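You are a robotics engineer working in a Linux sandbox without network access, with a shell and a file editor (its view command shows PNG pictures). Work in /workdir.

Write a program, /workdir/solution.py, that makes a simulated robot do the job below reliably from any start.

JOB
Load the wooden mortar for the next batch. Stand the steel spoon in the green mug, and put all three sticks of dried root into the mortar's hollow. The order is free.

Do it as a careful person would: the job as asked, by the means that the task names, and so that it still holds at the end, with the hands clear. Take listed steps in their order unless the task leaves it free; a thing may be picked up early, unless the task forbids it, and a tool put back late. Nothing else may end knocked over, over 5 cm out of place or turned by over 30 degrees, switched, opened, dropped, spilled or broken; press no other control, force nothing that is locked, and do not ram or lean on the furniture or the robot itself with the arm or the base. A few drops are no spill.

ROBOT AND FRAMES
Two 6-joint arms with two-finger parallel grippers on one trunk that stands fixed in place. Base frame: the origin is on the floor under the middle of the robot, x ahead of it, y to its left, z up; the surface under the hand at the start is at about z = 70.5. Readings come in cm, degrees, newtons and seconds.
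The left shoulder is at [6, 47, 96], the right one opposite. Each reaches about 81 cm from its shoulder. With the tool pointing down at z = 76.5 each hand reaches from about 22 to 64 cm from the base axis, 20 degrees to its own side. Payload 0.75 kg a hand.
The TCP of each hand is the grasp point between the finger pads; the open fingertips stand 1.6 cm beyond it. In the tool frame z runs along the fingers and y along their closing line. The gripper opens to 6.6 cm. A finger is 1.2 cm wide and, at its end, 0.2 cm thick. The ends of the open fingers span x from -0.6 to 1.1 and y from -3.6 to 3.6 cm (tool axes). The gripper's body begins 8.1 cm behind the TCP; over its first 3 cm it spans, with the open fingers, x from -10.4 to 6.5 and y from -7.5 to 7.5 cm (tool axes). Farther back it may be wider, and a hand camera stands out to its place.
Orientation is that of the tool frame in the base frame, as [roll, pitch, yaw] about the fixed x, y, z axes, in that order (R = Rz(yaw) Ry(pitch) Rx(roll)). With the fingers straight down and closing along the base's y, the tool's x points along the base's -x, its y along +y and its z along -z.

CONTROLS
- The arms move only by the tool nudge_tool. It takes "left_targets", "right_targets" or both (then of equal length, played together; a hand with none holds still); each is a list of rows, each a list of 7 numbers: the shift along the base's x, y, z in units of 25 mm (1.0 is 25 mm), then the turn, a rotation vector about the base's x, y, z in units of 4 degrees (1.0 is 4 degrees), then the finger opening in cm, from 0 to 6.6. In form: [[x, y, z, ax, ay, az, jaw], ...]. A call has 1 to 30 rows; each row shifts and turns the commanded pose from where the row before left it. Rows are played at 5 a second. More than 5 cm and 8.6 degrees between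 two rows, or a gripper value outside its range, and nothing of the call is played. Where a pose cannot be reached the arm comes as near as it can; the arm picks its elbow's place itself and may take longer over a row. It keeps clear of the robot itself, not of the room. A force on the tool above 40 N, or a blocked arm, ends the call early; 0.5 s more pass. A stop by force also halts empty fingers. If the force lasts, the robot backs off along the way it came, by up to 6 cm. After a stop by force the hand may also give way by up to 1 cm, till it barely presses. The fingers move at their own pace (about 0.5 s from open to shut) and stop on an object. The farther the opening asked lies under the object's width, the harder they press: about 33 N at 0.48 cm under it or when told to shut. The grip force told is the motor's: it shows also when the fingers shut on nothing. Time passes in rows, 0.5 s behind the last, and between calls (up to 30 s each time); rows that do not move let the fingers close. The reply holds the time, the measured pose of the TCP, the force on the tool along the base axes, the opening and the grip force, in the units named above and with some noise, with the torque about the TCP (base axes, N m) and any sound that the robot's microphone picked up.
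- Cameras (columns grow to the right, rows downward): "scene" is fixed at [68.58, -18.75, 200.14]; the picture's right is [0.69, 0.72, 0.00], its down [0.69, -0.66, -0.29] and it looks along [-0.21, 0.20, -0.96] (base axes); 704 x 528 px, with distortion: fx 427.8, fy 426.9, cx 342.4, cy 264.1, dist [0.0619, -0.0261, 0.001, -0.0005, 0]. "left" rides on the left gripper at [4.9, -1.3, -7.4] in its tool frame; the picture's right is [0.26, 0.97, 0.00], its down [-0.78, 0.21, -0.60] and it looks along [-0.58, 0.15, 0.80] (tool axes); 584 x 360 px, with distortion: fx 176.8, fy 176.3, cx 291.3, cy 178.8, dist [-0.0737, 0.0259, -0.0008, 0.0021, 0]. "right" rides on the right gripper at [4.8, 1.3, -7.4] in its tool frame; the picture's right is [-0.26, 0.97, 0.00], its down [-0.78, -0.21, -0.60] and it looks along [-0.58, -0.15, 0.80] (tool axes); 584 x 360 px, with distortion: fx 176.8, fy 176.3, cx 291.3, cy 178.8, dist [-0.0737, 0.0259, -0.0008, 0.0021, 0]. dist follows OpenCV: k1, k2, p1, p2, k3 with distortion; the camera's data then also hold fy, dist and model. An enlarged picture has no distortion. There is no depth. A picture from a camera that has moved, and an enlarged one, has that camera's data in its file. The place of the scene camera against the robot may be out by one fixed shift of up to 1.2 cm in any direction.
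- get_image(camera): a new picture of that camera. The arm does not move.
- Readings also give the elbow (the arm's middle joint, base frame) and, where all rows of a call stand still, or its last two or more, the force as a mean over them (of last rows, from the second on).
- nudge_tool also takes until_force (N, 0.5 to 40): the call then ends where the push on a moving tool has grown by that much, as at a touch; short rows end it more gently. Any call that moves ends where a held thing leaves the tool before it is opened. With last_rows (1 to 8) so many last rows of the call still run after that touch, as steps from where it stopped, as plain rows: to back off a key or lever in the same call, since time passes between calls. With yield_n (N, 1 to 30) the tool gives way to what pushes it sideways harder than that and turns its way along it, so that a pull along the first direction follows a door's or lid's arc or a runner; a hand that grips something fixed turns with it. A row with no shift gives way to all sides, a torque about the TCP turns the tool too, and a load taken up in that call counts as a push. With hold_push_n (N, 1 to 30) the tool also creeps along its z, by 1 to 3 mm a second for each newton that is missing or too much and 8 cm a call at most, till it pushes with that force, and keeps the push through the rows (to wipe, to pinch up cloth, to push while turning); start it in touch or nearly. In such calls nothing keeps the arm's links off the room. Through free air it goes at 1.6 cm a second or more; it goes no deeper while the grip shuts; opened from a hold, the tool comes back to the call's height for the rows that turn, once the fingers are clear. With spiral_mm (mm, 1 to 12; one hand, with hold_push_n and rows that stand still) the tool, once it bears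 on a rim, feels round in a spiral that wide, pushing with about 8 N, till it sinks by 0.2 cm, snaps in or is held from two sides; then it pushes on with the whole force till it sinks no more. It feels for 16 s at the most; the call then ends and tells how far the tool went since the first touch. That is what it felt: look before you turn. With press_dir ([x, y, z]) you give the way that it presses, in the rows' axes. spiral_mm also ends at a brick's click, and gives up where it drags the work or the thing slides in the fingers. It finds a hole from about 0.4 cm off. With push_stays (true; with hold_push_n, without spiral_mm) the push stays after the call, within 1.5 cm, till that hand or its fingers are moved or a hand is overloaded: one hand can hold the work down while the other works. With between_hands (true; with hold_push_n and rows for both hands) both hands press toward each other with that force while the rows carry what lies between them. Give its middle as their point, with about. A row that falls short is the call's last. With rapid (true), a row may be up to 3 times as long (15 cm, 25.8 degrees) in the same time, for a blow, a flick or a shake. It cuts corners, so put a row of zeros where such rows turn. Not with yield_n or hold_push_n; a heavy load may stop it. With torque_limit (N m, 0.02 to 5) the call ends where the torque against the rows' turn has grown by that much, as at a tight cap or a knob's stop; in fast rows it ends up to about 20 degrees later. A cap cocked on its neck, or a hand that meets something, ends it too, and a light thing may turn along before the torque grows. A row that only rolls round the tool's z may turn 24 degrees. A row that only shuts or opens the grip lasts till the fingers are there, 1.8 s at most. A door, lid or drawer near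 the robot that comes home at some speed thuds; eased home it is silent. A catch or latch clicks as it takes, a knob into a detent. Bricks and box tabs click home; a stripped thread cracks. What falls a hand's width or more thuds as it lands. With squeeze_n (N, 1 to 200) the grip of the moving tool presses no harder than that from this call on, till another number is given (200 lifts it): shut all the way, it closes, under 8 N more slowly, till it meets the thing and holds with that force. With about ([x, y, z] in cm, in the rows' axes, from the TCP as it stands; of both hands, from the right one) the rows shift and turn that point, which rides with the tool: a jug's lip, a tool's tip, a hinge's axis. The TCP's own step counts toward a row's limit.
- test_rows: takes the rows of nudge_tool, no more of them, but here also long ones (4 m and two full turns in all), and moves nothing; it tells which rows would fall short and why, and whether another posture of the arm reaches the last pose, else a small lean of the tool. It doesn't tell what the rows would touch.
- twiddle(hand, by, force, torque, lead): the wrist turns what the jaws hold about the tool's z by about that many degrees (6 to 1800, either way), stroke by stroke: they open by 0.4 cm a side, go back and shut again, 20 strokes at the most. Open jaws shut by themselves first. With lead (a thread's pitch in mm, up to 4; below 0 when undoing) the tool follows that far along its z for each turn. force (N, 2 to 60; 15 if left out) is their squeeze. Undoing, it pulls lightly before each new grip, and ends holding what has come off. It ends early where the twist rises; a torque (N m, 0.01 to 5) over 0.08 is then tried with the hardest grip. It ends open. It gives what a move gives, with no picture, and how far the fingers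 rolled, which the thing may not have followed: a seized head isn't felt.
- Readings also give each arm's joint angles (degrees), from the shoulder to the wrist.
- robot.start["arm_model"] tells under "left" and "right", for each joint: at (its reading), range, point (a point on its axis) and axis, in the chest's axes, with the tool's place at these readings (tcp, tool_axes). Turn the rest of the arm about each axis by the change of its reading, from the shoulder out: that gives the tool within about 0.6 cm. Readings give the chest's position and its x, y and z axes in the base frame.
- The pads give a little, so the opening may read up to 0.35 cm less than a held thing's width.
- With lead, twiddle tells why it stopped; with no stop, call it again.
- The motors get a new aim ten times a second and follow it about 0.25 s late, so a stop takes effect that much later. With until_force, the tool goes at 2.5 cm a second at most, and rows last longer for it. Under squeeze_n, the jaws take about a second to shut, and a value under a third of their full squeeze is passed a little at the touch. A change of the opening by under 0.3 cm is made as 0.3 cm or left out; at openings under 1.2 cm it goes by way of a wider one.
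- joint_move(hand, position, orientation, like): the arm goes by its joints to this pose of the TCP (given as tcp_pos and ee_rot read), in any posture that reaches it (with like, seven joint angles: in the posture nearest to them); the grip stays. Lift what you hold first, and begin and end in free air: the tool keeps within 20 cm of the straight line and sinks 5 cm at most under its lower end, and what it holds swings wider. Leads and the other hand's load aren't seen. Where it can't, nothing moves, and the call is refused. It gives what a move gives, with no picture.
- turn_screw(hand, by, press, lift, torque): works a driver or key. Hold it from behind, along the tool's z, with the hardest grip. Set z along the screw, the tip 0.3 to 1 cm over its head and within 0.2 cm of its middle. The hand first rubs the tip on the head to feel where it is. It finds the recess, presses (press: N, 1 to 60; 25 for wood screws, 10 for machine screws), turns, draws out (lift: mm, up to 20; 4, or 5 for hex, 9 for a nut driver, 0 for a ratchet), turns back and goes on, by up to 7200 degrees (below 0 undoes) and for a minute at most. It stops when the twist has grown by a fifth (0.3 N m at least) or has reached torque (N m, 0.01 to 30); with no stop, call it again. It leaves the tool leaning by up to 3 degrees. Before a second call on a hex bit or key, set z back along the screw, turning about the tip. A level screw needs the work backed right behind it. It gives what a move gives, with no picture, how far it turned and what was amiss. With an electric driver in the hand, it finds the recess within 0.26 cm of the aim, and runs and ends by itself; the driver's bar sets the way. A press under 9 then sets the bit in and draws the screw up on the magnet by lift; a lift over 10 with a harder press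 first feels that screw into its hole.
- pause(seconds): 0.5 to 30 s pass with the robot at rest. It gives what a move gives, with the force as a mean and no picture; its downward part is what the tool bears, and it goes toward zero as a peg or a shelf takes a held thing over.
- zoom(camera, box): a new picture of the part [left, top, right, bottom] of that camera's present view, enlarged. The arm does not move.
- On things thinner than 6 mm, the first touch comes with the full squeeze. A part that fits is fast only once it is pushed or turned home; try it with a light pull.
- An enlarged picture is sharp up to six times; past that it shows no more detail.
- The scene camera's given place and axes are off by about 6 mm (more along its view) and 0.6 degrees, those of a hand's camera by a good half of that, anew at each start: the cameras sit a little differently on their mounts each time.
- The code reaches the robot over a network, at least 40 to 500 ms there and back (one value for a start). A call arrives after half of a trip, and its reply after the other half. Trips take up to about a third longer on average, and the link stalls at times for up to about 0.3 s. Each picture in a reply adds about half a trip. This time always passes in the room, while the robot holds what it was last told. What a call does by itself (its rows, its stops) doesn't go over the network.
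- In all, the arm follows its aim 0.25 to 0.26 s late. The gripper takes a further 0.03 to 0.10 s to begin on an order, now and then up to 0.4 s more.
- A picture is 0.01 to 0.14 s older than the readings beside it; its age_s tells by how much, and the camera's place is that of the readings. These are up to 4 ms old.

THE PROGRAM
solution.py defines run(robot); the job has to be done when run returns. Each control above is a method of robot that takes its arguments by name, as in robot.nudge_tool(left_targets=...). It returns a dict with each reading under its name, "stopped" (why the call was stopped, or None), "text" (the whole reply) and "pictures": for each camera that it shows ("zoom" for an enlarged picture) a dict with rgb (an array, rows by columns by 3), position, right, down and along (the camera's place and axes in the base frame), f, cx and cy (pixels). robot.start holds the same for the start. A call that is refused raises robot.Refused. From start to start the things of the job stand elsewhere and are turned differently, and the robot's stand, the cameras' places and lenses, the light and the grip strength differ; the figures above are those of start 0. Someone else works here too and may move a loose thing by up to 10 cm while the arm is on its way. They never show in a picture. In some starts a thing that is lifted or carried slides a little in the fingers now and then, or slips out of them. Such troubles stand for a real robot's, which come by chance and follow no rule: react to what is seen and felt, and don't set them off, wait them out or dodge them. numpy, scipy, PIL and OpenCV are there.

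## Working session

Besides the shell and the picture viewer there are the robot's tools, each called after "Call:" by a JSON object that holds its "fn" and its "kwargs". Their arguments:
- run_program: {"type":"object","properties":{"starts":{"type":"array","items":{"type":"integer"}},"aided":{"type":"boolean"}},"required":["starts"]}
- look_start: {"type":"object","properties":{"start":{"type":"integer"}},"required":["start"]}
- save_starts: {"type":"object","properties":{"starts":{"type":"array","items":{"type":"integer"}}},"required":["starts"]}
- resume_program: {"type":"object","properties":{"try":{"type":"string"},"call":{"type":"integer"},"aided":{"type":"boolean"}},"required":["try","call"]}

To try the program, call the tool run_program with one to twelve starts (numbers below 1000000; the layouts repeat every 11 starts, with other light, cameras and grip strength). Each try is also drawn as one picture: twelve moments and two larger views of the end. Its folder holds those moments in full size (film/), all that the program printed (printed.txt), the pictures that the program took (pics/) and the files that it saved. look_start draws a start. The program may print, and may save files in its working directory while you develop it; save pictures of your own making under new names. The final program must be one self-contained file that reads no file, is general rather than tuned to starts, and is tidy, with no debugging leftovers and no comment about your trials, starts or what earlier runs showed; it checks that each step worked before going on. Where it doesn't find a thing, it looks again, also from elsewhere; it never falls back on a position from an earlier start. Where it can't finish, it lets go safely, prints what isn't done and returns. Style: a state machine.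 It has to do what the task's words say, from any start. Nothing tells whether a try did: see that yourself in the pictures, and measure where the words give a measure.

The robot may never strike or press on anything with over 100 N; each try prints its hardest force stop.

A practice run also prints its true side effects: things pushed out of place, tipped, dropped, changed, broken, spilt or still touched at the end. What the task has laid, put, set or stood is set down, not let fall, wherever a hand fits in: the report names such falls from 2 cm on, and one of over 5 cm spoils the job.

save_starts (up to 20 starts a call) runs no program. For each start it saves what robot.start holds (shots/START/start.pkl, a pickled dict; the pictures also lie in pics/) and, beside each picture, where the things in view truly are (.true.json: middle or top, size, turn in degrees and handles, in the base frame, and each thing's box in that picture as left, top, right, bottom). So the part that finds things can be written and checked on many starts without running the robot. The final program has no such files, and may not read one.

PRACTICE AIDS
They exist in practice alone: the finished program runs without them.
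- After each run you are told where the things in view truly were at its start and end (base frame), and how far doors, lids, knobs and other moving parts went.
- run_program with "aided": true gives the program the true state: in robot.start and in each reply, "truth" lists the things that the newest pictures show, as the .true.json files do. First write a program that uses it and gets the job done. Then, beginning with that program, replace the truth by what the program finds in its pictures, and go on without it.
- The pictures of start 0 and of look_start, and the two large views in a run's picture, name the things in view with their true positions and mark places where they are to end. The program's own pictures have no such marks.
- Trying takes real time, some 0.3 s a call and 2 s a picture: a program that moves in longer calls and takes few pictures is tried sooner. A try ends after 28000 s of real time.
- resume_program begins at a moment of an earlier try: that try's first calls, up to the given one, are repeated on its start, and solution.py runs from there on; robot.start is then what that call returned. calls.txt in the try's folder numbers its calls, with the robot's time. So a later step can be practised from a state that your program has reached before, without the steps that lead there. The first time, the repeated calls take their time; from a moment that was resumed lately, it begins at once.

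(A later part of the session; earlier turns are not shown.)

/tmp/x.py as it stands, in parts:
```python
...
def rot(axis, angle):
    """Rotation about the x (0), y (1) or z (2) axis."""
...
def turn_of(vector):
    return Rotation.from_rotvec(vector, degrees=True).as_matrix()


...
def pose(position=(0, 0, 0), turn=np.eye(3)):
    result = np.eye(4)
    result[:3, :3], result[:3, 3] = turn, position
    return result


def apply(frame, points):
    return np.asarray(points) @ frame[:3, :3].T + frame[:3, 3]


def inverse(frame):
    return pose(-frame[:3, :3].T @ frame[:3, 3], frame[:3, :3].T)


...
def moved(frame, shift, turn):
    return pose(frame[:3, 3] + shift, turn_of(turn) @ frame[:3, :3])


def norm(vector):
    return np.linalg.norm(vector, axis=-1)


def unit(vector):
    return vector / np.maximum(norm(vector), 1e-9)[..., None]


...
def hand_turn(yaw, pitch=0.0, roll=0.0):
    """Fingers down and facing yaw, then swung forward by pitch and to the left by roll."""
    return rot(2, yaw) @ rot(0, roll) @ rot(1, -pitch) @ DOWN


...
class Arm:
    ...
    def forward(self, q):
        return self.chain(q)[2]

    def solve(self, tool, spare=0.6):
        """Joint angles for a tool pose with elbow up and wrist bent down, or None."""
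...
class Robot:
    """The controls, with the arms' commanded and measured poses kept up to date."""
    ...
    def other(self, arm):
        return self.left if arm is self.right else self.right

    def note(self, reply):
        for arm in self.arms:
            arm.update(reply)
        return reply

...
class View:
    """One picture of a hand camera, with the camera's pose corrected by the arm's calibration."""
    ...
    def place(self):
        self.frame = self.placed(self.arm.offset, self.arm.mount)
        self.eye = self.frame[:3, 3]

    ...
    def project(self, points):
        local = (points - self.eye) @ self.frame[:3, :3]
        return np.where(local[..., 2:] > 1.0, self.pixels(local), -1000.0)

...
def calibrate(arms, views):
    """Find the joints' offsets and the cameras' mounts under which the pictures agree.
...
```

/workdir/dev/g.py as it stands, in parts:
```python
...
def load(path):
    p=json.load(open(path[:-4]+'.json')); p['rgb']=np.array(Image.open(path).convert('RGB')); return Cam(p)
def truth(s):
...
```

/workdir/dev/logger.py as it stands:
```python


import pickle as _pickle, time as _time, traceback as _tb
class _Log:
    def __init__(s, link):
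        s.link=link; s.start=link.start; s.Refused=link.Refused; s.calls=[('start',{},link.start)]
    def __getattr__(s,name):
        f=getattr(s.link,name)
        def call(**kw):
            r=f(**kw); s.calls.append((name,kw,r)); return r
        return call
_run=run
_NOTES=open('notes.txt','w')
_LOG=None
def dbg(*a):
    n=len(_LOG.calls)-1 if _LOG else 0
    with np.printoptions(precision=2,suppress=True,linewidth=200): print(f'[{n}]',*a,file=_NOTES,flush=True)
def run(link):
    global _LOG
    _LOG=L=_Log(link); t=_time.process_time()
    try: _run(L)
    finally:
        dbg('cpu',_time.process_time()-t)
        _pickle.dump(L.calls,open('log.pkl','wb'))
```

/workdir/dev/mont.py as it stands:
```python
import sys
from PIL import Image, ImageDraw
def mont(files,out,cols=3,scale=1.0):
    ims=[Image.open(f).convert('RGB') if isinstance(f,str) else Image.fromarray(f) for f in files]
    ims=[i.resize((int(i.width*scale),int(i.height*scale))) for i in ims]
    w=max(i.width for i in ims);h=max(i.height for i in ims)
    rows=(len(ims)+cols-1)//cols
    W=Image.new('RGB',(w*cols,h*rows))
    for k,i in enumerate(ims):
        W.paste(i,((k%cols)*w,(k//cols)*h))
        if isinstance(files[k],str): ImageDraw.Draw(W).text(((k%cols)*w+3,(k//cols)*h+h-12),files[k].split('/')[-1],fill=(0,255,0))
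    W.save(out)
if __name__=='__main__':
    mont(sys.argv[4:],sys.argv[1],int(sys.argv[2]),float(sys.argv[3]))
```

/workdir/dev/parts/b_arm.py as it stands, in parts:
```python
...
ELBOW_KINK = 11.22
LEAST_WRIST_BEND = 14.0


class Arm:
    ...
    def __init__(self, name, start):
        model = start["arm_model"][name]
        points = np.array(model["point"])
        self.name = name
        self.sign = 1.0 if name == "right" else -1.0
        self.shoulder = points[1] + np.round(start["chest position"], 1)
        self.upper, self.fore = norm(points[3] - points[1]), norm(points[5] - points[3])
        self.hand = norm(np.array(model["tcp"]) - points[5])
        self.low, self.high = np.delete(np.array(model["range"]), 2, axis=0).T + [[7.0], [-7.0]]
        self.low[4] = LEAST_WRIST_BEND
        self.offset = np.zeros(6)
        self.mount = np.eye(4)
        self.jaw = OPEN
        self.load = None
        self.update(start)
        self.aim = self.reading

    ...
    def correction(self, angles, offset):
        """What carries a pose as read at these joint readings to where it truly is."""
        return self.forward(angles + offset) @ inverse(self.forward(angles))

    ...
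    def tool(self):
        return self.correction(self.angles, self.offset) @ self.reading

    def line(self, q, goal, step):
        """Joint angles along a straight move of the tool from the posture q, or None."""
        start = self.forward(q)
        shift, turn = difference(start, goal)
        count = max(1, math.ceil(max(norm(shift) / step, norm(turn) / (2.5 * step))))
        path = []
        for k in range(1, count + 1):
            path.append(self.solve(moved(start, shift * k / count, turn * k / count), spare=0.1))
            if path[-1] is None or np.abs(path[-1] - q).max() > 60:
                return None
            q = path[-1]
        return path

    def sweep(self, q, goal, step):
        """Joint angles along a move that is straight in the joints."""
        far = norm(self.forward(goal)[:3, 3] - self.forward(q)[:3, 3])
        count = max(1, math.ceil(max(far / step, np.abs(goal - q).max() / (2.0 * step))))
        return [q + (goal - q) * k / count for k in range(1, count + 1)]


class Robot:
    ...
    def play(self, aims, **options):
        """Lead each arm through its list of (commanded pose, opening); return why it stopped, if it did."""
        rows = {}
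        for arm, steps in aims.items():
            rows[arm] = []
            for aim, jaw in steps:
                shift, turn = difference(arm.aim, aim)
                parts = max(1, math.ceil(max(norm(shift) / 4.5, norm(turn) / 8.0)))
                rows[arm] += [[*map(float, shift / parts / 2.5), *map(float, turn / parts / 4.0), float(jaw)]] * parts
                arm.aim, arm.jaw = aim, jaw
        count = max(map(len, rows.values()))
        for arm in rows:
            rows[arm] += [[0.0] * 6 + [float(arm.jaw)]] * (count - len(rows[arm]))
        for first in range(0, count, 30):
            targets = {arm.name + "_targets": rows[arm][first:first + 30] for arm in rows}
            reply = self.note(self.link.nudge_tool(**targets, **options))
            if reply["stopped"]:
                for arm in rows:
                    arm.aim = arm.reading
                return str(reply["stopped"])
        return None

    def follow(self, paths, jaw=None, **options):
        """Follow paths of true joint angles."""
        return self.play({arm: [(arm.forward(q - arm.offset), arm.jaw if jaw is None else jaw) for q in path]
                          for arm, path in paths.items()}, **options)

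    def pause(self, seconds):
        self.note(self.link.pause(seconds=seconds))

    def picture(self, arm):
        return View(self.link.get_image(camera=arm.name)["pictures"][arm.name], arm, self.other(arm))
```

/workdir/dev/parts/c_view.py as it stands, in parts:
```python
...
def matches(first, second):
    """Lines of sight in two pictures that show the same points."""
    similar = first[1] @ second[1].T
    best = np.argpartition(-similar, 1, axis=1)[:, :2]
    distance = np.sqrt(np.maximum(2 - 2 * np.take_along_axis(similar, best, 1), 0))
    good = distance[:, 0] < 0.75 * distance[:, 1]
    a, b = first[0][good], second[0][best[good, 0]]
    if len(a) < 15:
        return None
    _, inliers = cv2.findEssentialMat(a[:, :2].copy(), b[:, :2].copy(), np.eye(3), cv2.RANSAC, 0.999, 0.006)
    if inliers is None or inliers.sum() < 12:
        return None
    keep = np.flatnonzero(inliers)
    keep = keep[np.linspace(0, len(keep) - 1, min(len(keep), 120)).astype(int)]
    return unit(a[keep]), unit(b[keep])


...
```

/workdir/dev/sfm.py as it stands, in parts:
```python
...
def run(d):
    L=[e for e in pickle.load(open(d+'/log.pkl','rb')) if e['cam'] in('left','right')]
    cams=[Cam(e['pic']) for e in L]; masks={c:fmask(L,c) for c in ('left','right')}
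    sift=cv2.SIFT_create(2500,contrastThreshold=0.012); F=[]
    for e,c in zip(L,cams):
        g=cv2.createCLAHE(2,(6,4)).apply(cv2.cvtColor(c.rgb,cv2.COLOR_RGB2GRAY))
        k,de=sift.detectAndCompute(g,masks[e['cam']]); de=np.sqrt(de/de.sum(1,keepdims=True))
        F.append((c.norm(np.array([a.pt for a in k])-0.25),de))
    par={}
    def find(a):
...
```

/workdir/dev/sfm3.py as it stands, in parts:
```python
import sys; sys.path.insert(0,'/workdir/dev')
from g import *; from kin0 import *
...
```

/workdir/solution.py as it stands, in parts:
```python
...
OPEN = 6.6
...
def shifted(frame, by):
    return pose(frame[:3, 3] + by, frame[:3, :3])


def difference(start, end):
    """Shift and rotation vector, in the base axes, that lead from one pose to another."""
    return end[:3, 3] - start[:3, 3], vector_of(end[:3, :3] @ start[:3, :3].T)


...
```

View /workdir/v/a.png

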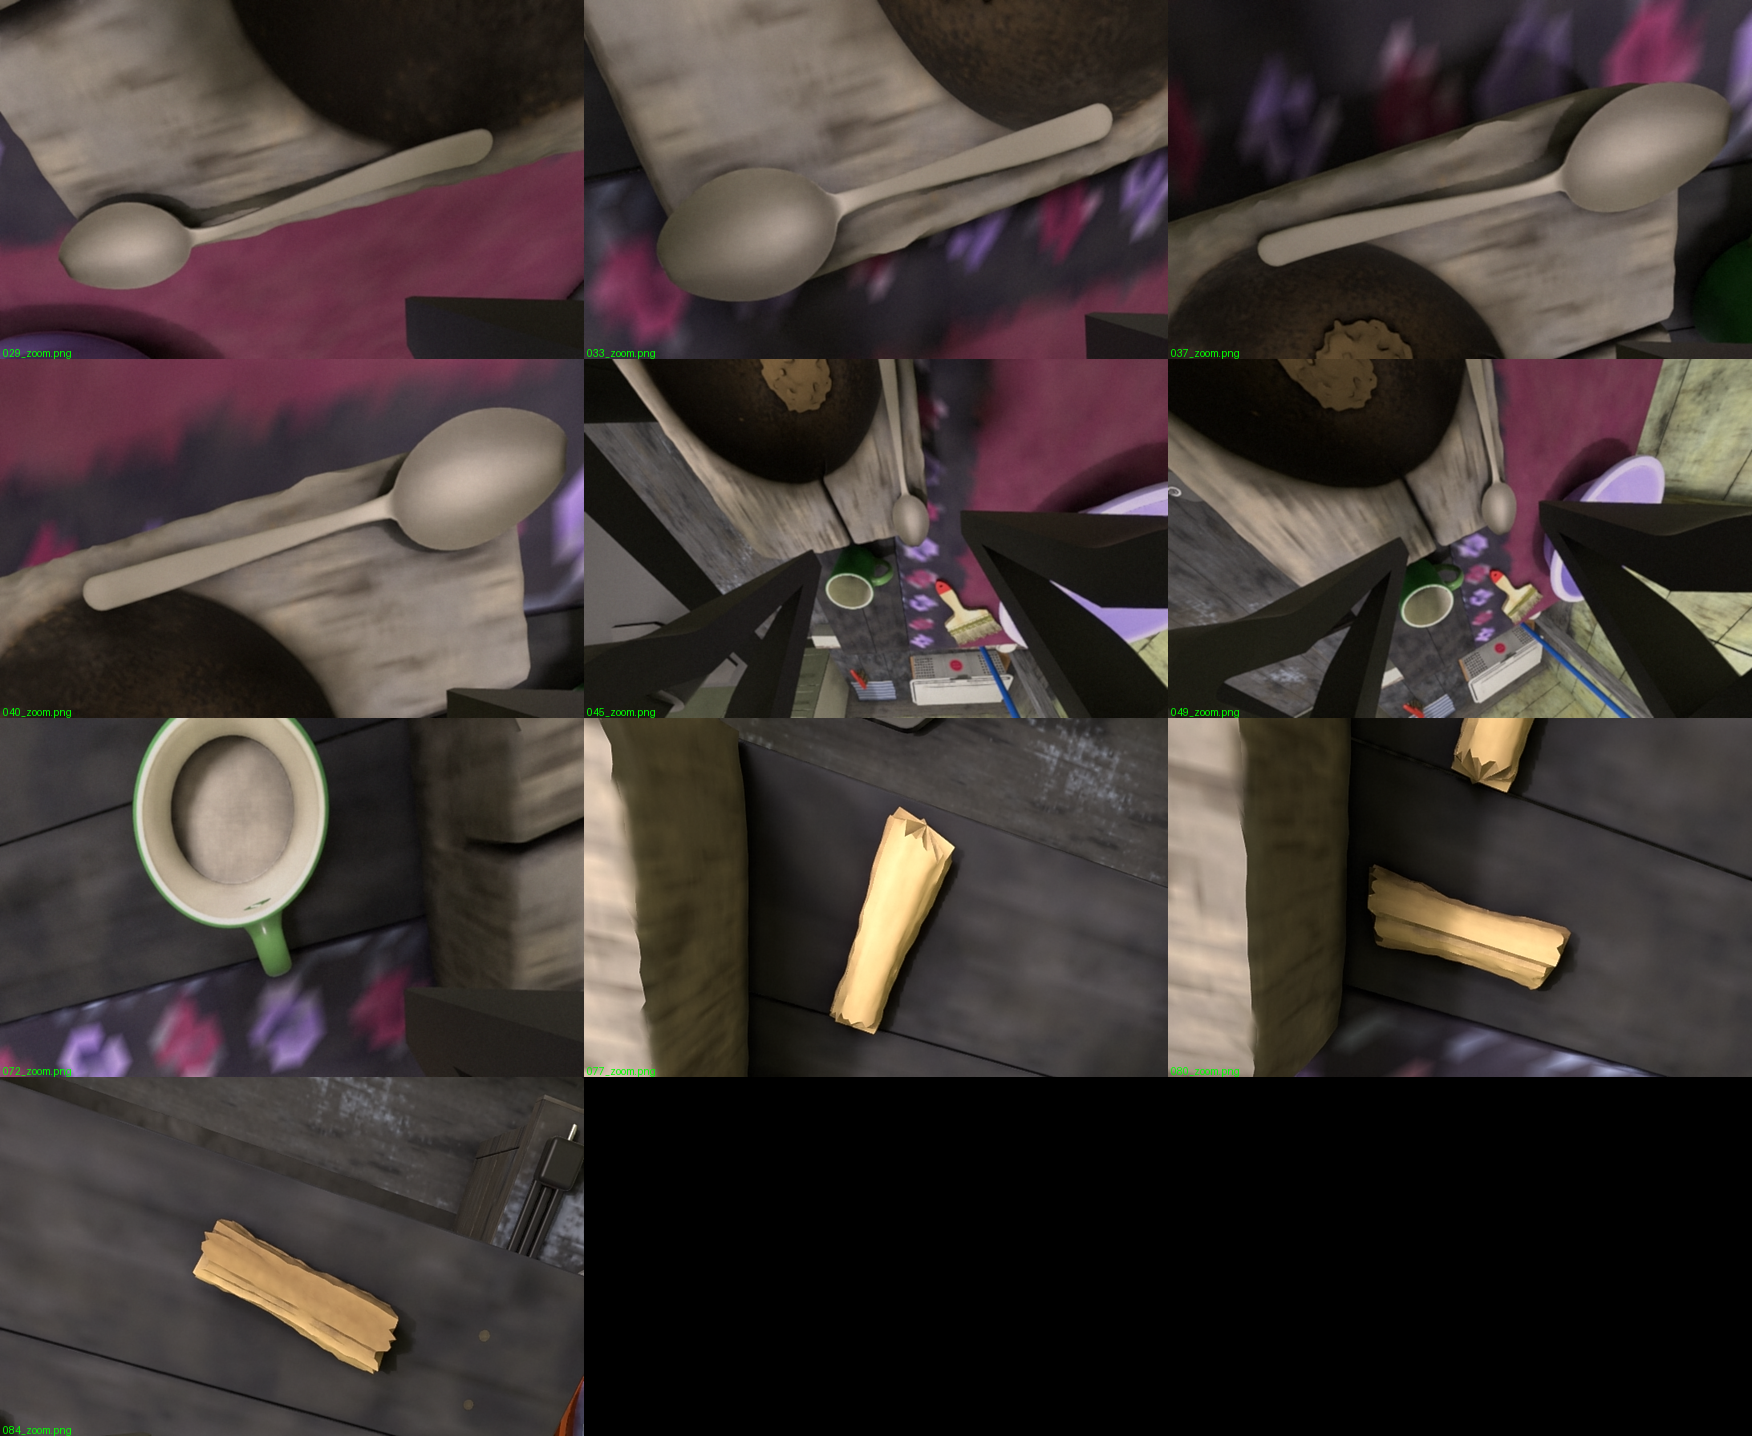

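```bash
cd /workdir && cat > dev/rep.py <<'EOF'
import sys,pickle,glob,os,json,time; sys.path.insert(0,'/workdir/dev')
def dbg(*a):
    with np.printoptions(precision=2,suppress=True,linewidth=200): print(*a)
for _p in sorted(glob.glob('/workdir/dev/parts/*.py')): exec(compile(open(_p).read(),_p,'exec'))
from mont import mont
from g import truth
np.set_printoptions(precision=2,suppress=True,linewidth=220)
class _L: pass
def replay(d,ncal=14):
    calls=pickle.load(open(d+'/log.pkl','rb')); l=_L(); l.start=calls[0][2]; robot=Robot(l); views=[]; T=None
    for n,(name,kw,r) in enumerate(calls[1:],1):
        if 'left_tcp_pos' in r: robot.note(r)
        if name in('get_image','zoom') and kw['camera']!='scene':
            arm=getattr(robot,kw['camera']); v=View(r['pictures']['zoom' if name=='zoom' else arm.name],arm,robot.other(arm)); v.n=n; v.zoomed=name=='zoom'; v.truth=r.get('truth'); v.width=arm.width; views.append(v)
            if len(views)==ncal: robot.share=calibrate(robot.arms,views)
    return robot,views,calls
def startof(d): return int(d.rstrip('/').split('start')[-1])
EOF
python3 - <<'EOF'
exec(open('/workdir/dev/rep.py').read())
calls=pickle.load(open('runs/005_start6/log.pkl','rb')); l=_L(); l.start=calls[0][2]; robot=Robot(l)
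np.set_printoptions(precision=1,suppress=True,linewidth=220,sign=' ',floatmode='fixed')
for n,(name,kw,r) in enumerate(calls[1:],1):
    if name!='nudge_tool': continue
    old={a:a.angles for a in robot.arms}; robot.note(r)
    for a in robot.arms:
        rows=kw.get(a.name+'_targets')
        if rows:
            prev=a.solve(a.aim,0)
            for w in rows: before=a.aim; a.aim=moved(a.aim,np.array(w[:3])*2.5,np.array(w[3:6])*4)
            qc=a.solve(a.aim,0)
            if (a.name=='right' and (n<20 or 40<n<62)) or n>68: print(n,a.name[0],'dcmd',qc-prev,'moved',a.angles-old[a],'lag',qc-a.angles)
EOF
```

```text
1 r dcmd [ 46.4 -10.2  -2.7  -0.0  10.9  46.3] moved [46.4 -9.0 -2.4 -0.5 11.0 46.2] lag [-0.0 -1.2 -0.2  0.5 -0.2  0.1]
4 r dcmd [ 17.3   4.3  15.9 -10.7 -31.5  41.5] moved [ 17.5   2.5  15.4 -11.0 -30.6  41.9] lag [-0.2  0.6  0.3  0.8 -1.2 -0.3]
7 r dcmd [ -3.0 -11.8  -0.2  18.9  17.5 -98.4] moved [ -3.2 -10.5   0.0  19.6  16.1 -98.4] lag [ 0.0 -0.7  0.1  0.1  0.2 -0.3]
10 r dcmd [  2.0  26.9 -39.6  -6.6  23.3  73.5] moved [  2.2  26.5 -40.0  -7.2  24.2  72.9] lag [-0.2 -0.3  0.6  0.7 -0.7  0.3]
13 r dcmd [ 25.8 -11.2  10.7  -1.6  -4.2  25.5] moved [26.1 -9.3  9.6 -1.8 -3.4 26.2] lag [-0.5 -2.2  1.7  0.9 -1.5 -0.4]
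16 r dcmd [ -5.2  27.3 -27.7  -2.4  -4.0 -15.4] moved [ -5.2  25.7 -27.3  -2.4  -3.8 -15.4] lag [-0.5 -0.6  1.3  0.9 -1.8 -0.4]
19 r dcmd [ 12.4  -5.7  12.3   4.7 -17.0 -37.6] moved [ 12.0  -4.1  13.0   4.8 -18.4 -37.2] lag [-0.0 -2.3  0.6  0.8 -0.4 -0.8]
42 r dcmd [  -7.1    4.2   -6.2   23.7   24.8 -105.4] moved [  -6.3    1.9   -4.2   21.5   22.5 -103.1] lag [-0.6  0.1 -0.1  1.3 -0.5 -1.1]
43 r dcmd [-0.6  0.1 -0.0  1.3 -0.4 -1.1] moved [-0.7  0.0 -0.1  1.2 -0.1 -1.2] lag [-0.5  0.2 -0.0  1.3 -0.8 -0.9]
44 r dcmd [ 0.1  0.1 -0.0  0.1 -0.4  0.1] moved [ 0.0  0.1  0.0  0.1 -0.1 -0.1] lag [-0.4  0.2 -0.1  1.3 -1.1 -0.8]
45 r dcmd [ 0.1  0.0 -0.1 -0.0 -0.2  0.2] moved [ 0.0  0.0  0.0  0.0 -0.2  0.0] lag [-0.3  0.2 -0.1  1.3 -1.1 -0.6]
46 r dcmd [ 15.1  12.5  -7.4 -27.7   1.5  75.5] moved [ 14.6  12.9  -8.0 -26.1   2.1  74.2] lag [ 0.2 -0.2  0.5 -0.3 -1.8  0.7]
47 r dcmd [ 0.1 -0.2  0.4 -0.2 -1.8  0.6] moved [ 0.2  0.2 -0.2 -0.3 -1.0  0.6] lag [ 0.1 -0.6  1.1 -0.1 -2.5  0.8]
48 r dcmd [-0.1 -0.5  0.8  0.1 -0.8  0.0] moved [ 0.0  0.0  0.0 -0.1 -0.4  0.2] lag [-0.0 -1.1  1.9  0.1 -2.9  0.6]
49 r dcmd [-0.1 -0.5  0.7  0.2 -0.4 -0.1] moved [ 0.0  0.0  1.3  0.1 -1.0  0.3] lag [-0.1 -1.5  1.3  0.1 -2.3  0.2]
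50 r dcmd [-0.1 -0.5 -0.7  0.2  0.6 -0.5] moved [ 0.0  0.0  0.0  0.1  0.5 -0.1] lag [-0.2 -2.0  0.7  0.2 -2.2 -0.1]
51 r dcmd [-0.1 -0.4 -0.5 -0.0  0.0 -0.3] moved [ 0.0  0.0 -0.6  0.0  0.0 -0.5] lag [-0.2 -2.4  0.8  0.2 -2.1  0.1]
52 r dcmd [-14.5 -12.8   1.7  26.1   9.0 -74.6] moved [-14.2 -13.3   1.7  25.0   7.5 -73.4] lag [-0.5 -1.9  0.8  1.3 -0.7 -1.1]
55 r dcmd [-6.3 -5.3  3.2 -0.0  2.1 -6.3] moved [-6.0 -5.5  3.1 -0.1  2.0 -6.3] lag [-0.9 -1.7  0.9  1.4 -0.6 -1.1]
58 r dcmd [-15.4   7.8  -5.5  -0.0  -2.3 -15.4] moved [-15.5   5.7  -4.1   0.3  -2.1 -15.5] lag [-0.7  0.4 -0.5  1.1 -0.7 -1.0]
61 r dcmd [  6.6 -24.8  17.2   0.0   7.6   6.6] moved [  6.0 -23.2  15.5  -0.2   7.6   6.0] lag [-0.1 -1.3  1.2  1.3 -0.7 -0.3]
71 l dcmd [ 11.2  11.7   2.1   0.0 -13.8  11.2] moved [ 11.3   9.3   2.8  -0.2 -13.9  11.3] lag [ 0.2  2.0 -0.5 -0.5 -0.6  0.6]
72 l dcmd [ 0.2  2.1 -0.5 -0.6 -0.5  0.6] moved [ 0.3  2.2  0.0 -0.6 -0.8  0.6] lag [ 0.1  1.9 -1.0 -0.5 -0.3  0.6]
73 l dcmd [-0.1 -0.2 -0.5  0.1  0.3 -0.1] moved [ 0.0  0.1 -0.1  0.0 -0.1  0.0] lag [-0.1  1.6 -1.4 -0.4  0.1  0.4]
74 l dcmd [-0.1 -0.2 -0.3  0.1  0.3 -0.2] moved [-0.2  0.0 -0.5  0.0  0.5 -0.2] lag [ 0.0  1.3 -1.2 -0.4 -0.1  0.5]
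75 l dcmd [ 0.0 -0.3  0.2  0.1 -0.1  0.0] moved [ 0.0  0.0 -0.1  0.0 -0.2  0.0] lag [ 0.0  1.0 -0.9 -0.3 -0.1  0.5]
76 l dcmd [ 0.1 -0.3  0.2  0.0 -0.0  0.1] moved [ 0.0  0.0  0.1  0.0  0.0  0.0] lag [ 0.1  0.7 -0.8 -0.2 -0.1  0.6]
77 l dcmd [ 17.9   8.4 -34.8   2.8   1.5 -38.6] moved [ 17.3   8.6 -35.3   4.1   2.2 -38.9] lag [ 0.7  0.5 -0.3 -1.6 -0.8  1.0]
78 l dcmd [ 3.7 10.8 -5.8 -1.9 -5.0  4.4] moved [ 3.7 10.4 -5.3 -1.5 -4.8  3.4] lag [ 0.7  0.9 -0.8 -2.0 -1.0  2.0]
79 l dcmd [ 0.7  0.9 -1.0 -2.0 -0.8  2.0] moved [ 0.8  0.9 -0.6 -2.2 -1.2  2.1] lag [ 0.6  1.0 -1.2 -1.8 -0.6  1.9]
```

```bash
cd /workdir && cat >> dev/rep.py <<'EOF'
def rect(v,frame,xr,yr,res,gamma=0.7,grid=None):
    u,w=np.meshgrid(np.arange(xr[0],xr[1],res),np.arange(yr[1],yr[0],-res))
    m=v.project(apply(frame,np.stack([u,w,0*u],-1))).astype(np.float32)
    im=cv2.remap(v.rgb,m[...,0],m[...,1],cv2.INTER_LINEAR); ok=cv2.remap(v.free,m[...,0],m[...,1],cv2.INTER_NEAREST)
    im=(255*(im/255.)**gamma).astype(np.uint8); im[ok==0]//=3
    if grid:
        for a in np.arange(np.ceil(xr[0]/grid)*grid,xr[1],grid):
            for b in np.arange(np.ceil(yr[0]/grid)*grid,yr[1],grid): cv2.circle(im,(int(round((a-xr[0])/res)),int(round((yr[1]-b)/res))),1,(255,0,0) if a and b else (0,255,255),-1)
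    return im
def tpose(t,z=None):
    c=list(t['centre']); c[2]=c[2] if z is None else z; return pose(c,rot(2,t['yaw']))
EOF
python3 - <<'EOF'
exec(open('/workdir/dev/rep.py').read())
ims=[]
for s in (6,8):
    robot,V,calls=replay(f'runs/005_start{s}'); T=truth(s); F=tpose(T['spoon'],84)
    Z=[v for v in V if v.zoomed]
    for v in Z[:4] if s==6 else Z[:6]:
        print(s,v.n,apply(inverse(F),v.eye)); ims.append(rect(v,F,(-11,11),(-3.5,3.5),0.025,grid=1))
mont(ims,'v/a.png',2)
EOF
```

```text
6 25 [  0.01 -14.85  15.94]
6 28 [ 9.61 -2.45 20.07]
6 31 [ 0.36  2.58 22.1 ]
6 34 [ 0.19 -6.96 19.84]
8 25 [ -0.3  -15.76  16.98]
8 28 [-9.43 -3.09 20.7 ]
8 31 [-0.16 -6.46 19.95]
8 34 [ -3.45 -11.5   19.85]
8 54 [ -6.76 -35.47  21.47]
8 58 [-19.76  21.94  17.43]
```

View /workdir/v/a.png

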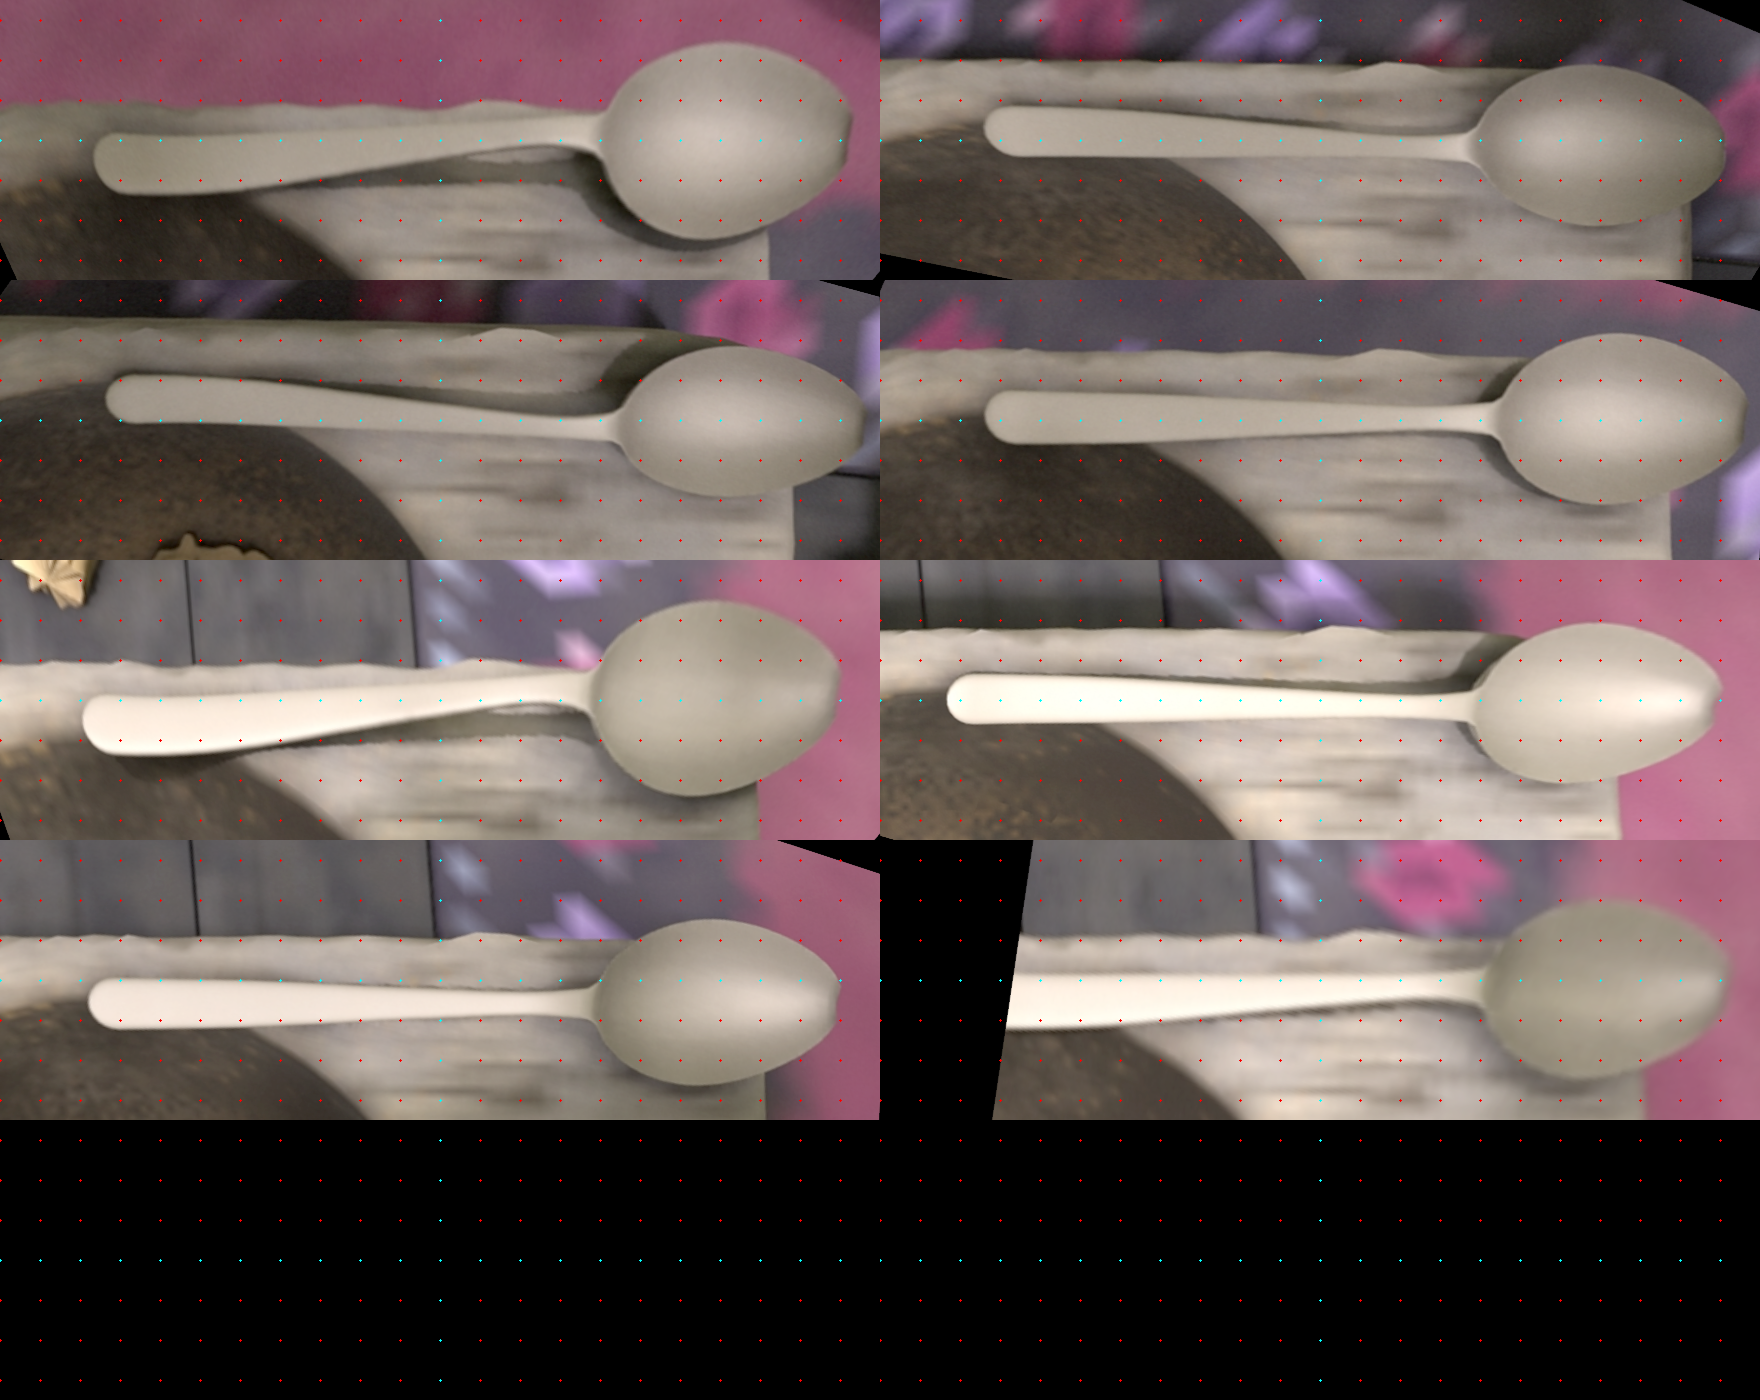

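```bash
cd /workdir && python3 - <<'EOF'
exec(open('/workdir/dev/rep.py').read())
from scipy.interpolate import PchipInterpolator as PC
S=np.array([-9.45,-9.3,-9.0,-8.5,-7,-5,-3,-1,1,2.3,3.0,3.3,3.7,4.5,5.5,6.5,7.5,8.5,9.1,9.45])
W0=np.array([0,.33,.53,.62,.62,.58,.5,.42,.33,.3,.35,.6,1.1,1.7,1.98,1.97,1.72,1.2,.7,0])
SH=np.array([-9.45,-8,-6.5,-4,-1.5,1,2.3,3.3,6,9.45]); H0=np.array([-.3,-.6,-.7,-.4,0,.4,.45,.3,.3,.3])
s=np.unique(np.r_[np.linspace(-9.4,9.4,90),S[1:-1]]); s=s[abs(s-3.1)>0.15]
def contour(W,H):
    w=PC(S,W)(s);h=PC(SH,H)(s); P=np.r_[np.c_[s,w,h],np.c_[s,-w,h][::-1]]; T=np.roll(P,-1,0)-np.roll(P,1,0); return P,unit(T)
D=[]
for st in (6,8):
    robot,V,calls=replay(f'runs/005_start{st}'); T=truth(st); F=tpose(T['spoon'],84)@pose((.8,0,0),rot(0,17))
    Z=[v for v in V if v.zoomed][:4 if st==6 else 3]
    for v in Z: v.im=cv2.GaussianBlur(np.log(v.rgb+10.).astype(np.float32),(0,0),1)
    D.append((F,Z,T))
def unpack(x):
    W=W0.copy();W[1:-1]+=x[12:30]; H=H0+x[30:40]
    return [D[k][0]@pose(x[6*k:6*k+3],turn_of(x[6*k+3:6*k+6])) for k in (0,1)],W,H
x=np.zeros(40+14)
for rad in (12,10,8,6,5,4,3,3):
    Fs,W,H=unpack(x); P,Tn=contour(W,H); obs=[]; vi=0
    for k in (0,1):
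        for v in D[k][1]:
            a=v.project(apply(Fs[k],P)); t=unit(v.project(apply(Fs[k],P+.01*Tn))-a); n=t[:,::-1]*[1,-1]
            o=np.arange(-rad-1,rad+1.1,.5); m=(a[:,None]+n[:,None]*o[:,None]).astype(np.float32)
            pr=cv2.remap(v.im,m[...,0],m[...,1],1,borderMode=cv2.BORDER_REPLICATE); g=norm(pr[:,2:]-pr[:,:-2]); oo=o[1:-1]
            j=(np.minimum(g,1)**.5*np.exp(-(oo/rad)**2/2)).argmax(1); ok=(a>3).all(1)&(a<[580,356]).all(1)&(g[np.arange(len(j)),j]>0.02)
            obs.append((k,v,a+n*oo[j][:,None],n,ok,vi)); vi+=1
    def res(x):
        Fs,W,H=unpack(x); P,_=contour(W,H)
        return np.concatenate([((v.project(apply(Fs[k],P))+x[40+2*i:42+2*i]-e)*n).sum(1)[ok] for k,v,e,n,ok,i in obs]+[x[12:30]*5,x[30:40]*3,x[40:]*2])
    r=least_squares(res,x,loss='cauchy',f_scale=1.0); x=r.x
print(np.median(abs(r.fun)),x[40:]); Fs,W,H=unpack(x); print('W',W);print('H',H)
for k in (0,1):
    M=inverse(tpose(D[k][2]['mortar'],83))@Fs[k]; print(M[:3,3],Rotation.from_matrix(M[:3,:3]).as_euler('xyz',degrees=True)); print('z',apply(Fs[k],np.c_[SH,0*SH,H])[:,2])
ims=[]
for st in (6,8):
    robot,V,calls=replay(f'runs/005_start{st}')
    for z in (71.6,83):
        A=[];
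        for v in V[:14]:
            u,w=np.meshgrid(np.arange(10,100,.2),np.arange(70,-75,-.2)); P=np.stack([u,w,0*u+z],-1)
            m=v.project(P).astype(np.float32); im=cv2.remap(v.rgb,m[...,0],m[...,1],1).astype(float); ok=cv2.remap(v.free,m[...,0],m[...,1],0)>0
            ok&=unit(P-v.eye)[...,2]<-0.55
            im[~ok]=np.nan; A.append(im)
        import warnings; warnings.simplefilter('ignore')
        ims.append(np.nan_to_num(np.nanmedian(A,0)).astype(np.uint8))
mont(ims,'v/a.png',4)
EOF
```

```text
0.2824468155740199 [ 4.3  -2.11  0.18 -2.21  0.33  0.32  0.19 -0.22 -0.12 -0.26  0.07 -2.07 -0.17 -0.21]
W [0.   0.67 0.67 0.66 0.63 0.57 0.46 0.36 0.27 0.3  0.38 0.47 1.04 1.65 1.97 2.   1.77 1.32 0.85 0.  ]
H [-0.48 -0.62 -0.55 -0.27  0.1   0.47  0.58  0.28 -0.07  0.06]
[10.66  9.39  0.82] [15.78 -2.61 -1.37]
z [82.93 82.86 83.   83.38 83.85 84.32 84.48 84.24 84.03 84.31]
[9.87 9.42 0.82] [14.82 -2.21 -0.73]
z [83.   82.91 83.04 83.41 83.86 84.31 84.47 84.22 83.99 84.24]
```

View /workdir/v/a.png

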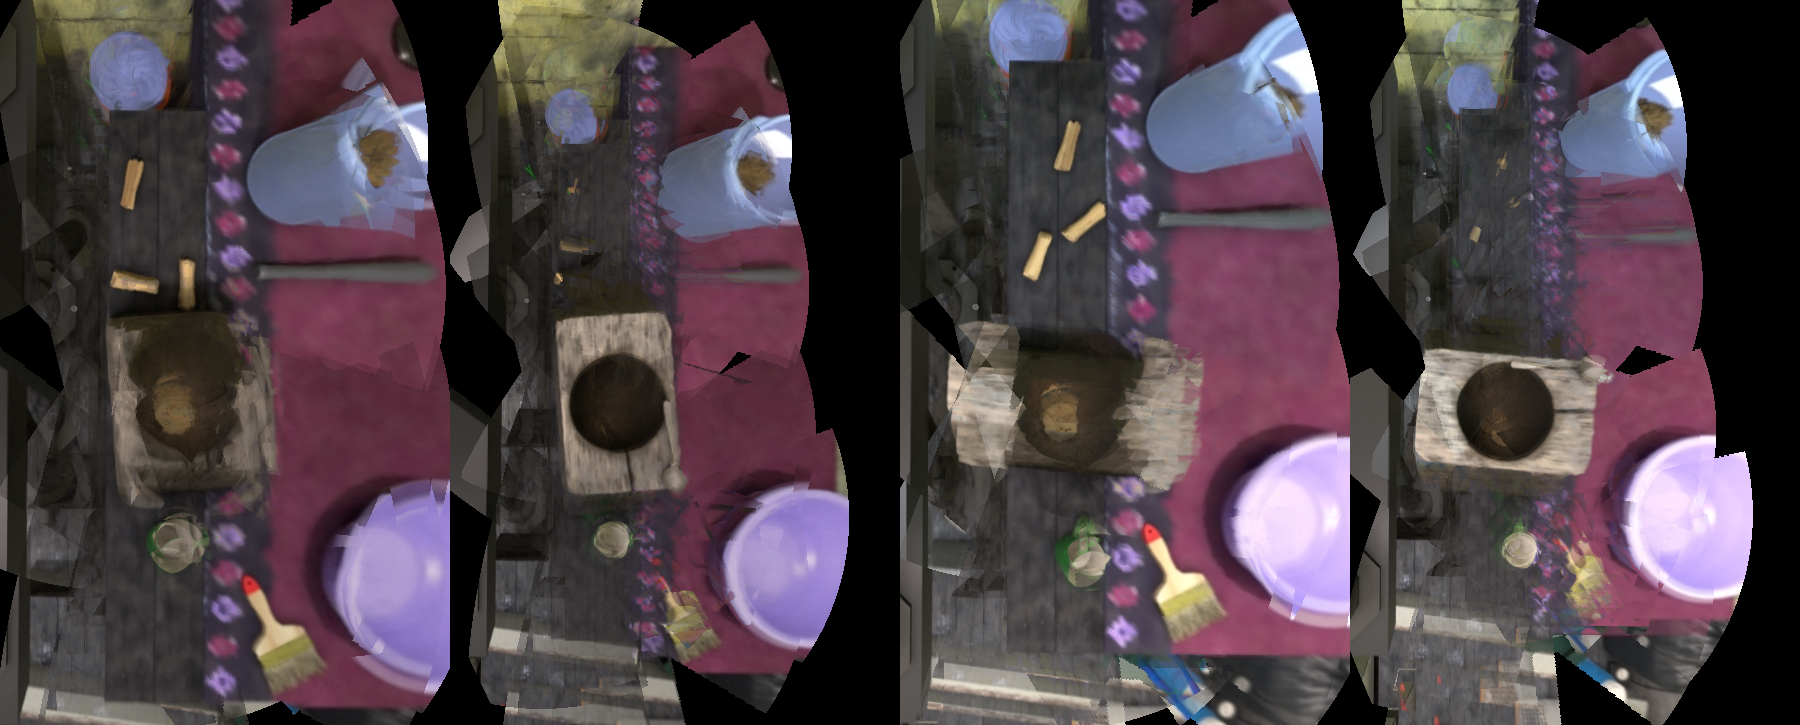

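```bash
cd /workdir && python3 - <<'EOF'
exec(open('/workdir/dev/rep.py').read())
robot,V,calls=replay('runs/005_start8')
ims=[]
for v in [v for v in V if v.width<6][:2]+[V[0]]:
    im=(255*(v.rgb/255)**.6).astype(np.uint8); cv2.drawContours(im,cv2.findContours(v.free,1,1)[0],-1,(255,0,0)); ims.append(im)
SURVEY = (
    ((36, 42, 106, 0, 0), (38, -46, 108, 0, 0)),
    ((32, 16, 110, 0, 0), (42, -38, 98, -20, 15)),
    ((46, 12, 104, 0, 14), (34, -36, 104, 70, 10)),
    ((36, 2, 103, -40, 20), (44, -36, 108, 0, -5)),
    ((42, 32, 108, 10, 25), (30, -18, 110, 0, 0)),
    ((40, 32, 97, -80, 0), (48, -16, 106, 10, 16)),
    ((36, 34, 95, 0, 0), (36, -4, 105, 40, 12)),
)
u,w=np.meshgrid(np.arange(10,90,.4),np.arange(70,-74,-.4))
out=[]
for z in (71,83,90):
    P=np.stack([u,w,0*u+z],-1); cnt=np.zeros(u.shape)
    for pair in SURVEY:
        for arm,v,p in zip(robot.arms,V[:2],pair):
            T=pose(p[:3],hand_turn(*p[3:]))
            if arm.solve(T,1.0) is None: print('no',p)
            old=v.frame; v.frame=T@inverse(arm.forward(v.angles+arm.offset))@old; v.eye=v.frame[:3,3]
            m=v.project(P).astype(np.float32); cnt+=(cv2.remap(v.free,m[...,0],m[...,1],0)>0)&(unit(P-v.eye)[...,2]<-0.6); v.place()
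    im=cv2.applyColorMap(np.clip(cnt*42,0,255).astype(np.uint8),cv2.COLORMAP_JET)[...,::-1].copy()
    for x in (20,40,60,80): im[:,int((x-10)/.4)]=0
    for y in range(-60,61,20): im[int((70-y)/.4)]=0
    out.append(im)
mont(ims+[np.hstack(out)[:,:600]],'v/a.png',2)
EOF
```

```text
(no output)
```

View /workdir/v/a.png

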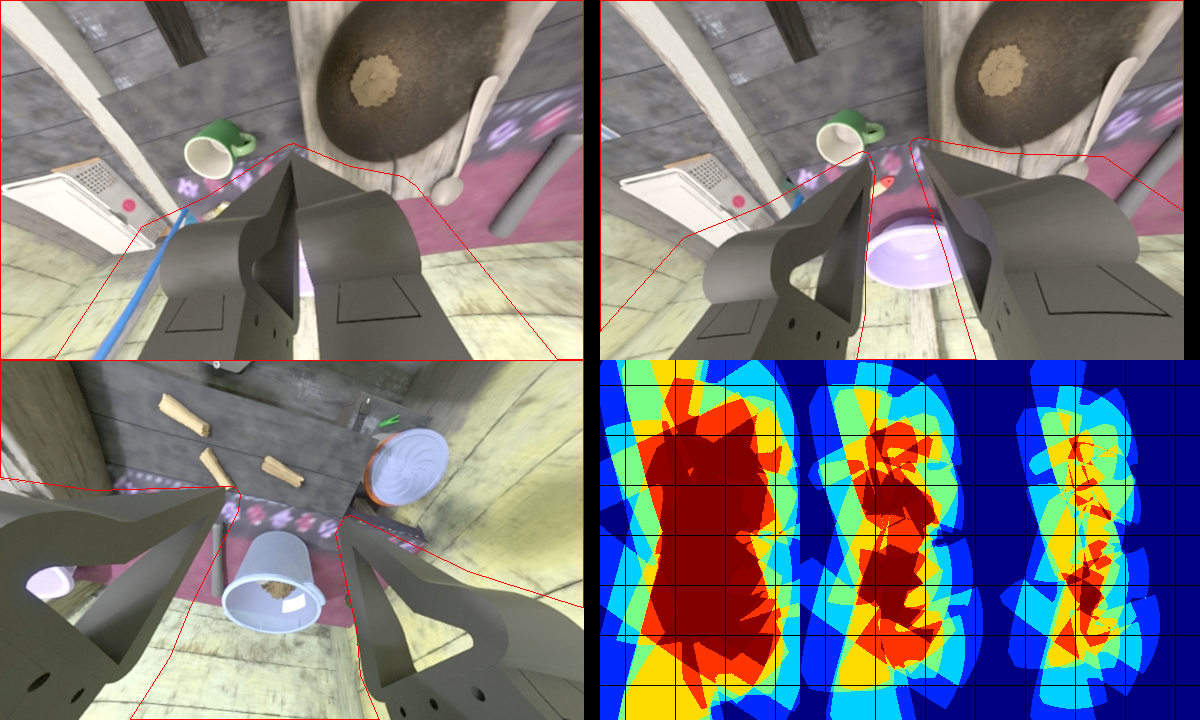

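```bash
cd /workdir && python3 - <<'EOF'
p='dev/parts/b_arm.py'; s=open(p).read()
s=s.replace('''LEAST_WRIST_BEND = 14.0
''','''LEAST_WRIST_BEND = 14.0
FRICTION = np.array([0.25, 1.2, 0.7, 0.15, 0.25, 0.2])  # how far each joint trails its command
''')
s=s.replace('''        self.jaw = OPEN
        self.load = None
''','''        self.slack = np.zeros(6)
        self.jaw = OPEN
        self.load = None
''')
s=s.replace('''    def line(self, q, goal, step):''','''    def aims(self, path):
        """Commanded poses that draw the arm along a path of true joint angles against its friction."""
        lead = difference(self.correction(self.angles, self.slack) @ self.reading, self.aim)
        result = []
        for before, q in zip([self.q, *path], path):
            self.slack = np.clip(self.slack + 6.0 * (q - before), -FRICTION, FRICTION)
            result.append(moved(self.forward(q - self.offset + self.slack), *lead))
        return result

    def line(self, q, goal, step):''')
s=s.replace('''                    arm.aim = arm.reading
                return''','''                    arm.aim, arm.slack = arm.reading, np.zeros(6)
                return''')
s=s.replace('''{arm: [(arm.forward(q - arm.offset), arm.jaw if jaw is None else jaw) for q in path]''','''{arm: [(aim, arm.jaw if jaw is None else jaw) for aim in arm.aims(path)]''')
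open(p,'w').write(s)
EOF
cat > dev/t_data.py <<'EOF'

SURVEY = (
    ((36, 42, 106, 0, 0), (38, -46, 108, 0, 0)),
    ((32, 16, 110, 0, 0), (42, -38, 98, -20, 15)),
    ((46, 12, 104, 0, 14), (34, -36, 104, 70, 10)),
    ((36, 2, 103, -40, 20), (44, -36, 108, 0, -5)),
    ((42, 32, 108, 10, 25), (30, -18, 110, 0, 0)),
    ((40, 32, 97, -80, 0), (48, -16, 106, 10, 16)),
    ((36, 34, 95, 0, 0), (36, -4, 105, 40, 12)),
)
def settle(robot,arm,goal):
    for k in range(4):
        sh,tu=difference(arm.tool,goal); dbg('settle',k,sh,tu)
        if norm(sh)<0.15 and norm(tu)<1: break
        robot.follow({arm:[arm.solve(goal)]})
def run(link):
    robot=Robot(link); views=[]
    for pair in SURVEY:
        paths={}
        for arm,(x,y,z,yaw,pitch) in zip(robot.arms,pair):
            q=arm.solve(pose((x,y,z),hand_turn(yaw,pitch)))
            paths[arm]=arm.sweep(arm.q,q,4.0)
        robot.follow(paths)
        views+=[robot.picture(a) for a in robot.arms]
    dbg(calibrate(robot.arms,views),[a.offset for a in robot.arms])
    T={}
    for c in link.calls:
        for t in c[2].get('truth',[]): T[t['name']]=t
    R=robot.right; m=T['wooden mortar']; F=pose(m['centre'],rot(2,m['yaw']))
    c=min([apply(F,[x,y,6.3]) for x,y in((13.5,-5),(-13.5,-5),(-13.5,5))],key=lambda c:norm(c-R.shoulder))
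    P=pose(c+[0,0,3.6],hand_turn(0))
    if R.solve(shifted(P,[0,0,8])) is None: return
    robot.follow({R:R.sweep(R.q,R.solve(shifted(P,[0,0,8])),3)},jaw=0); robot.follow({R:R.line(R.q,P,2)}); settle(robot,R,P)
    dbg('F',R.force); dbg(robot.follow({R:R.line(R.q,shifted(P,[0,0,-3.5]),.5)},until_force=5)); dbg('touch',apply(inverse(F),R.tool[:3,3])+[0,0,76.7-1.6],R.force)
    robot.pause(0.5); dbg('after',R.tool[2,3]-1.6,R.force)
    robot.follow({R:R.line(R.q,P,1)}); settle(robot,R,P)
EOF
cat dev/parts/{a_geometry,b_arm,c_view}.py dev/t_data.py dev/logger.py > solution.py
```

```text
(no output)
```

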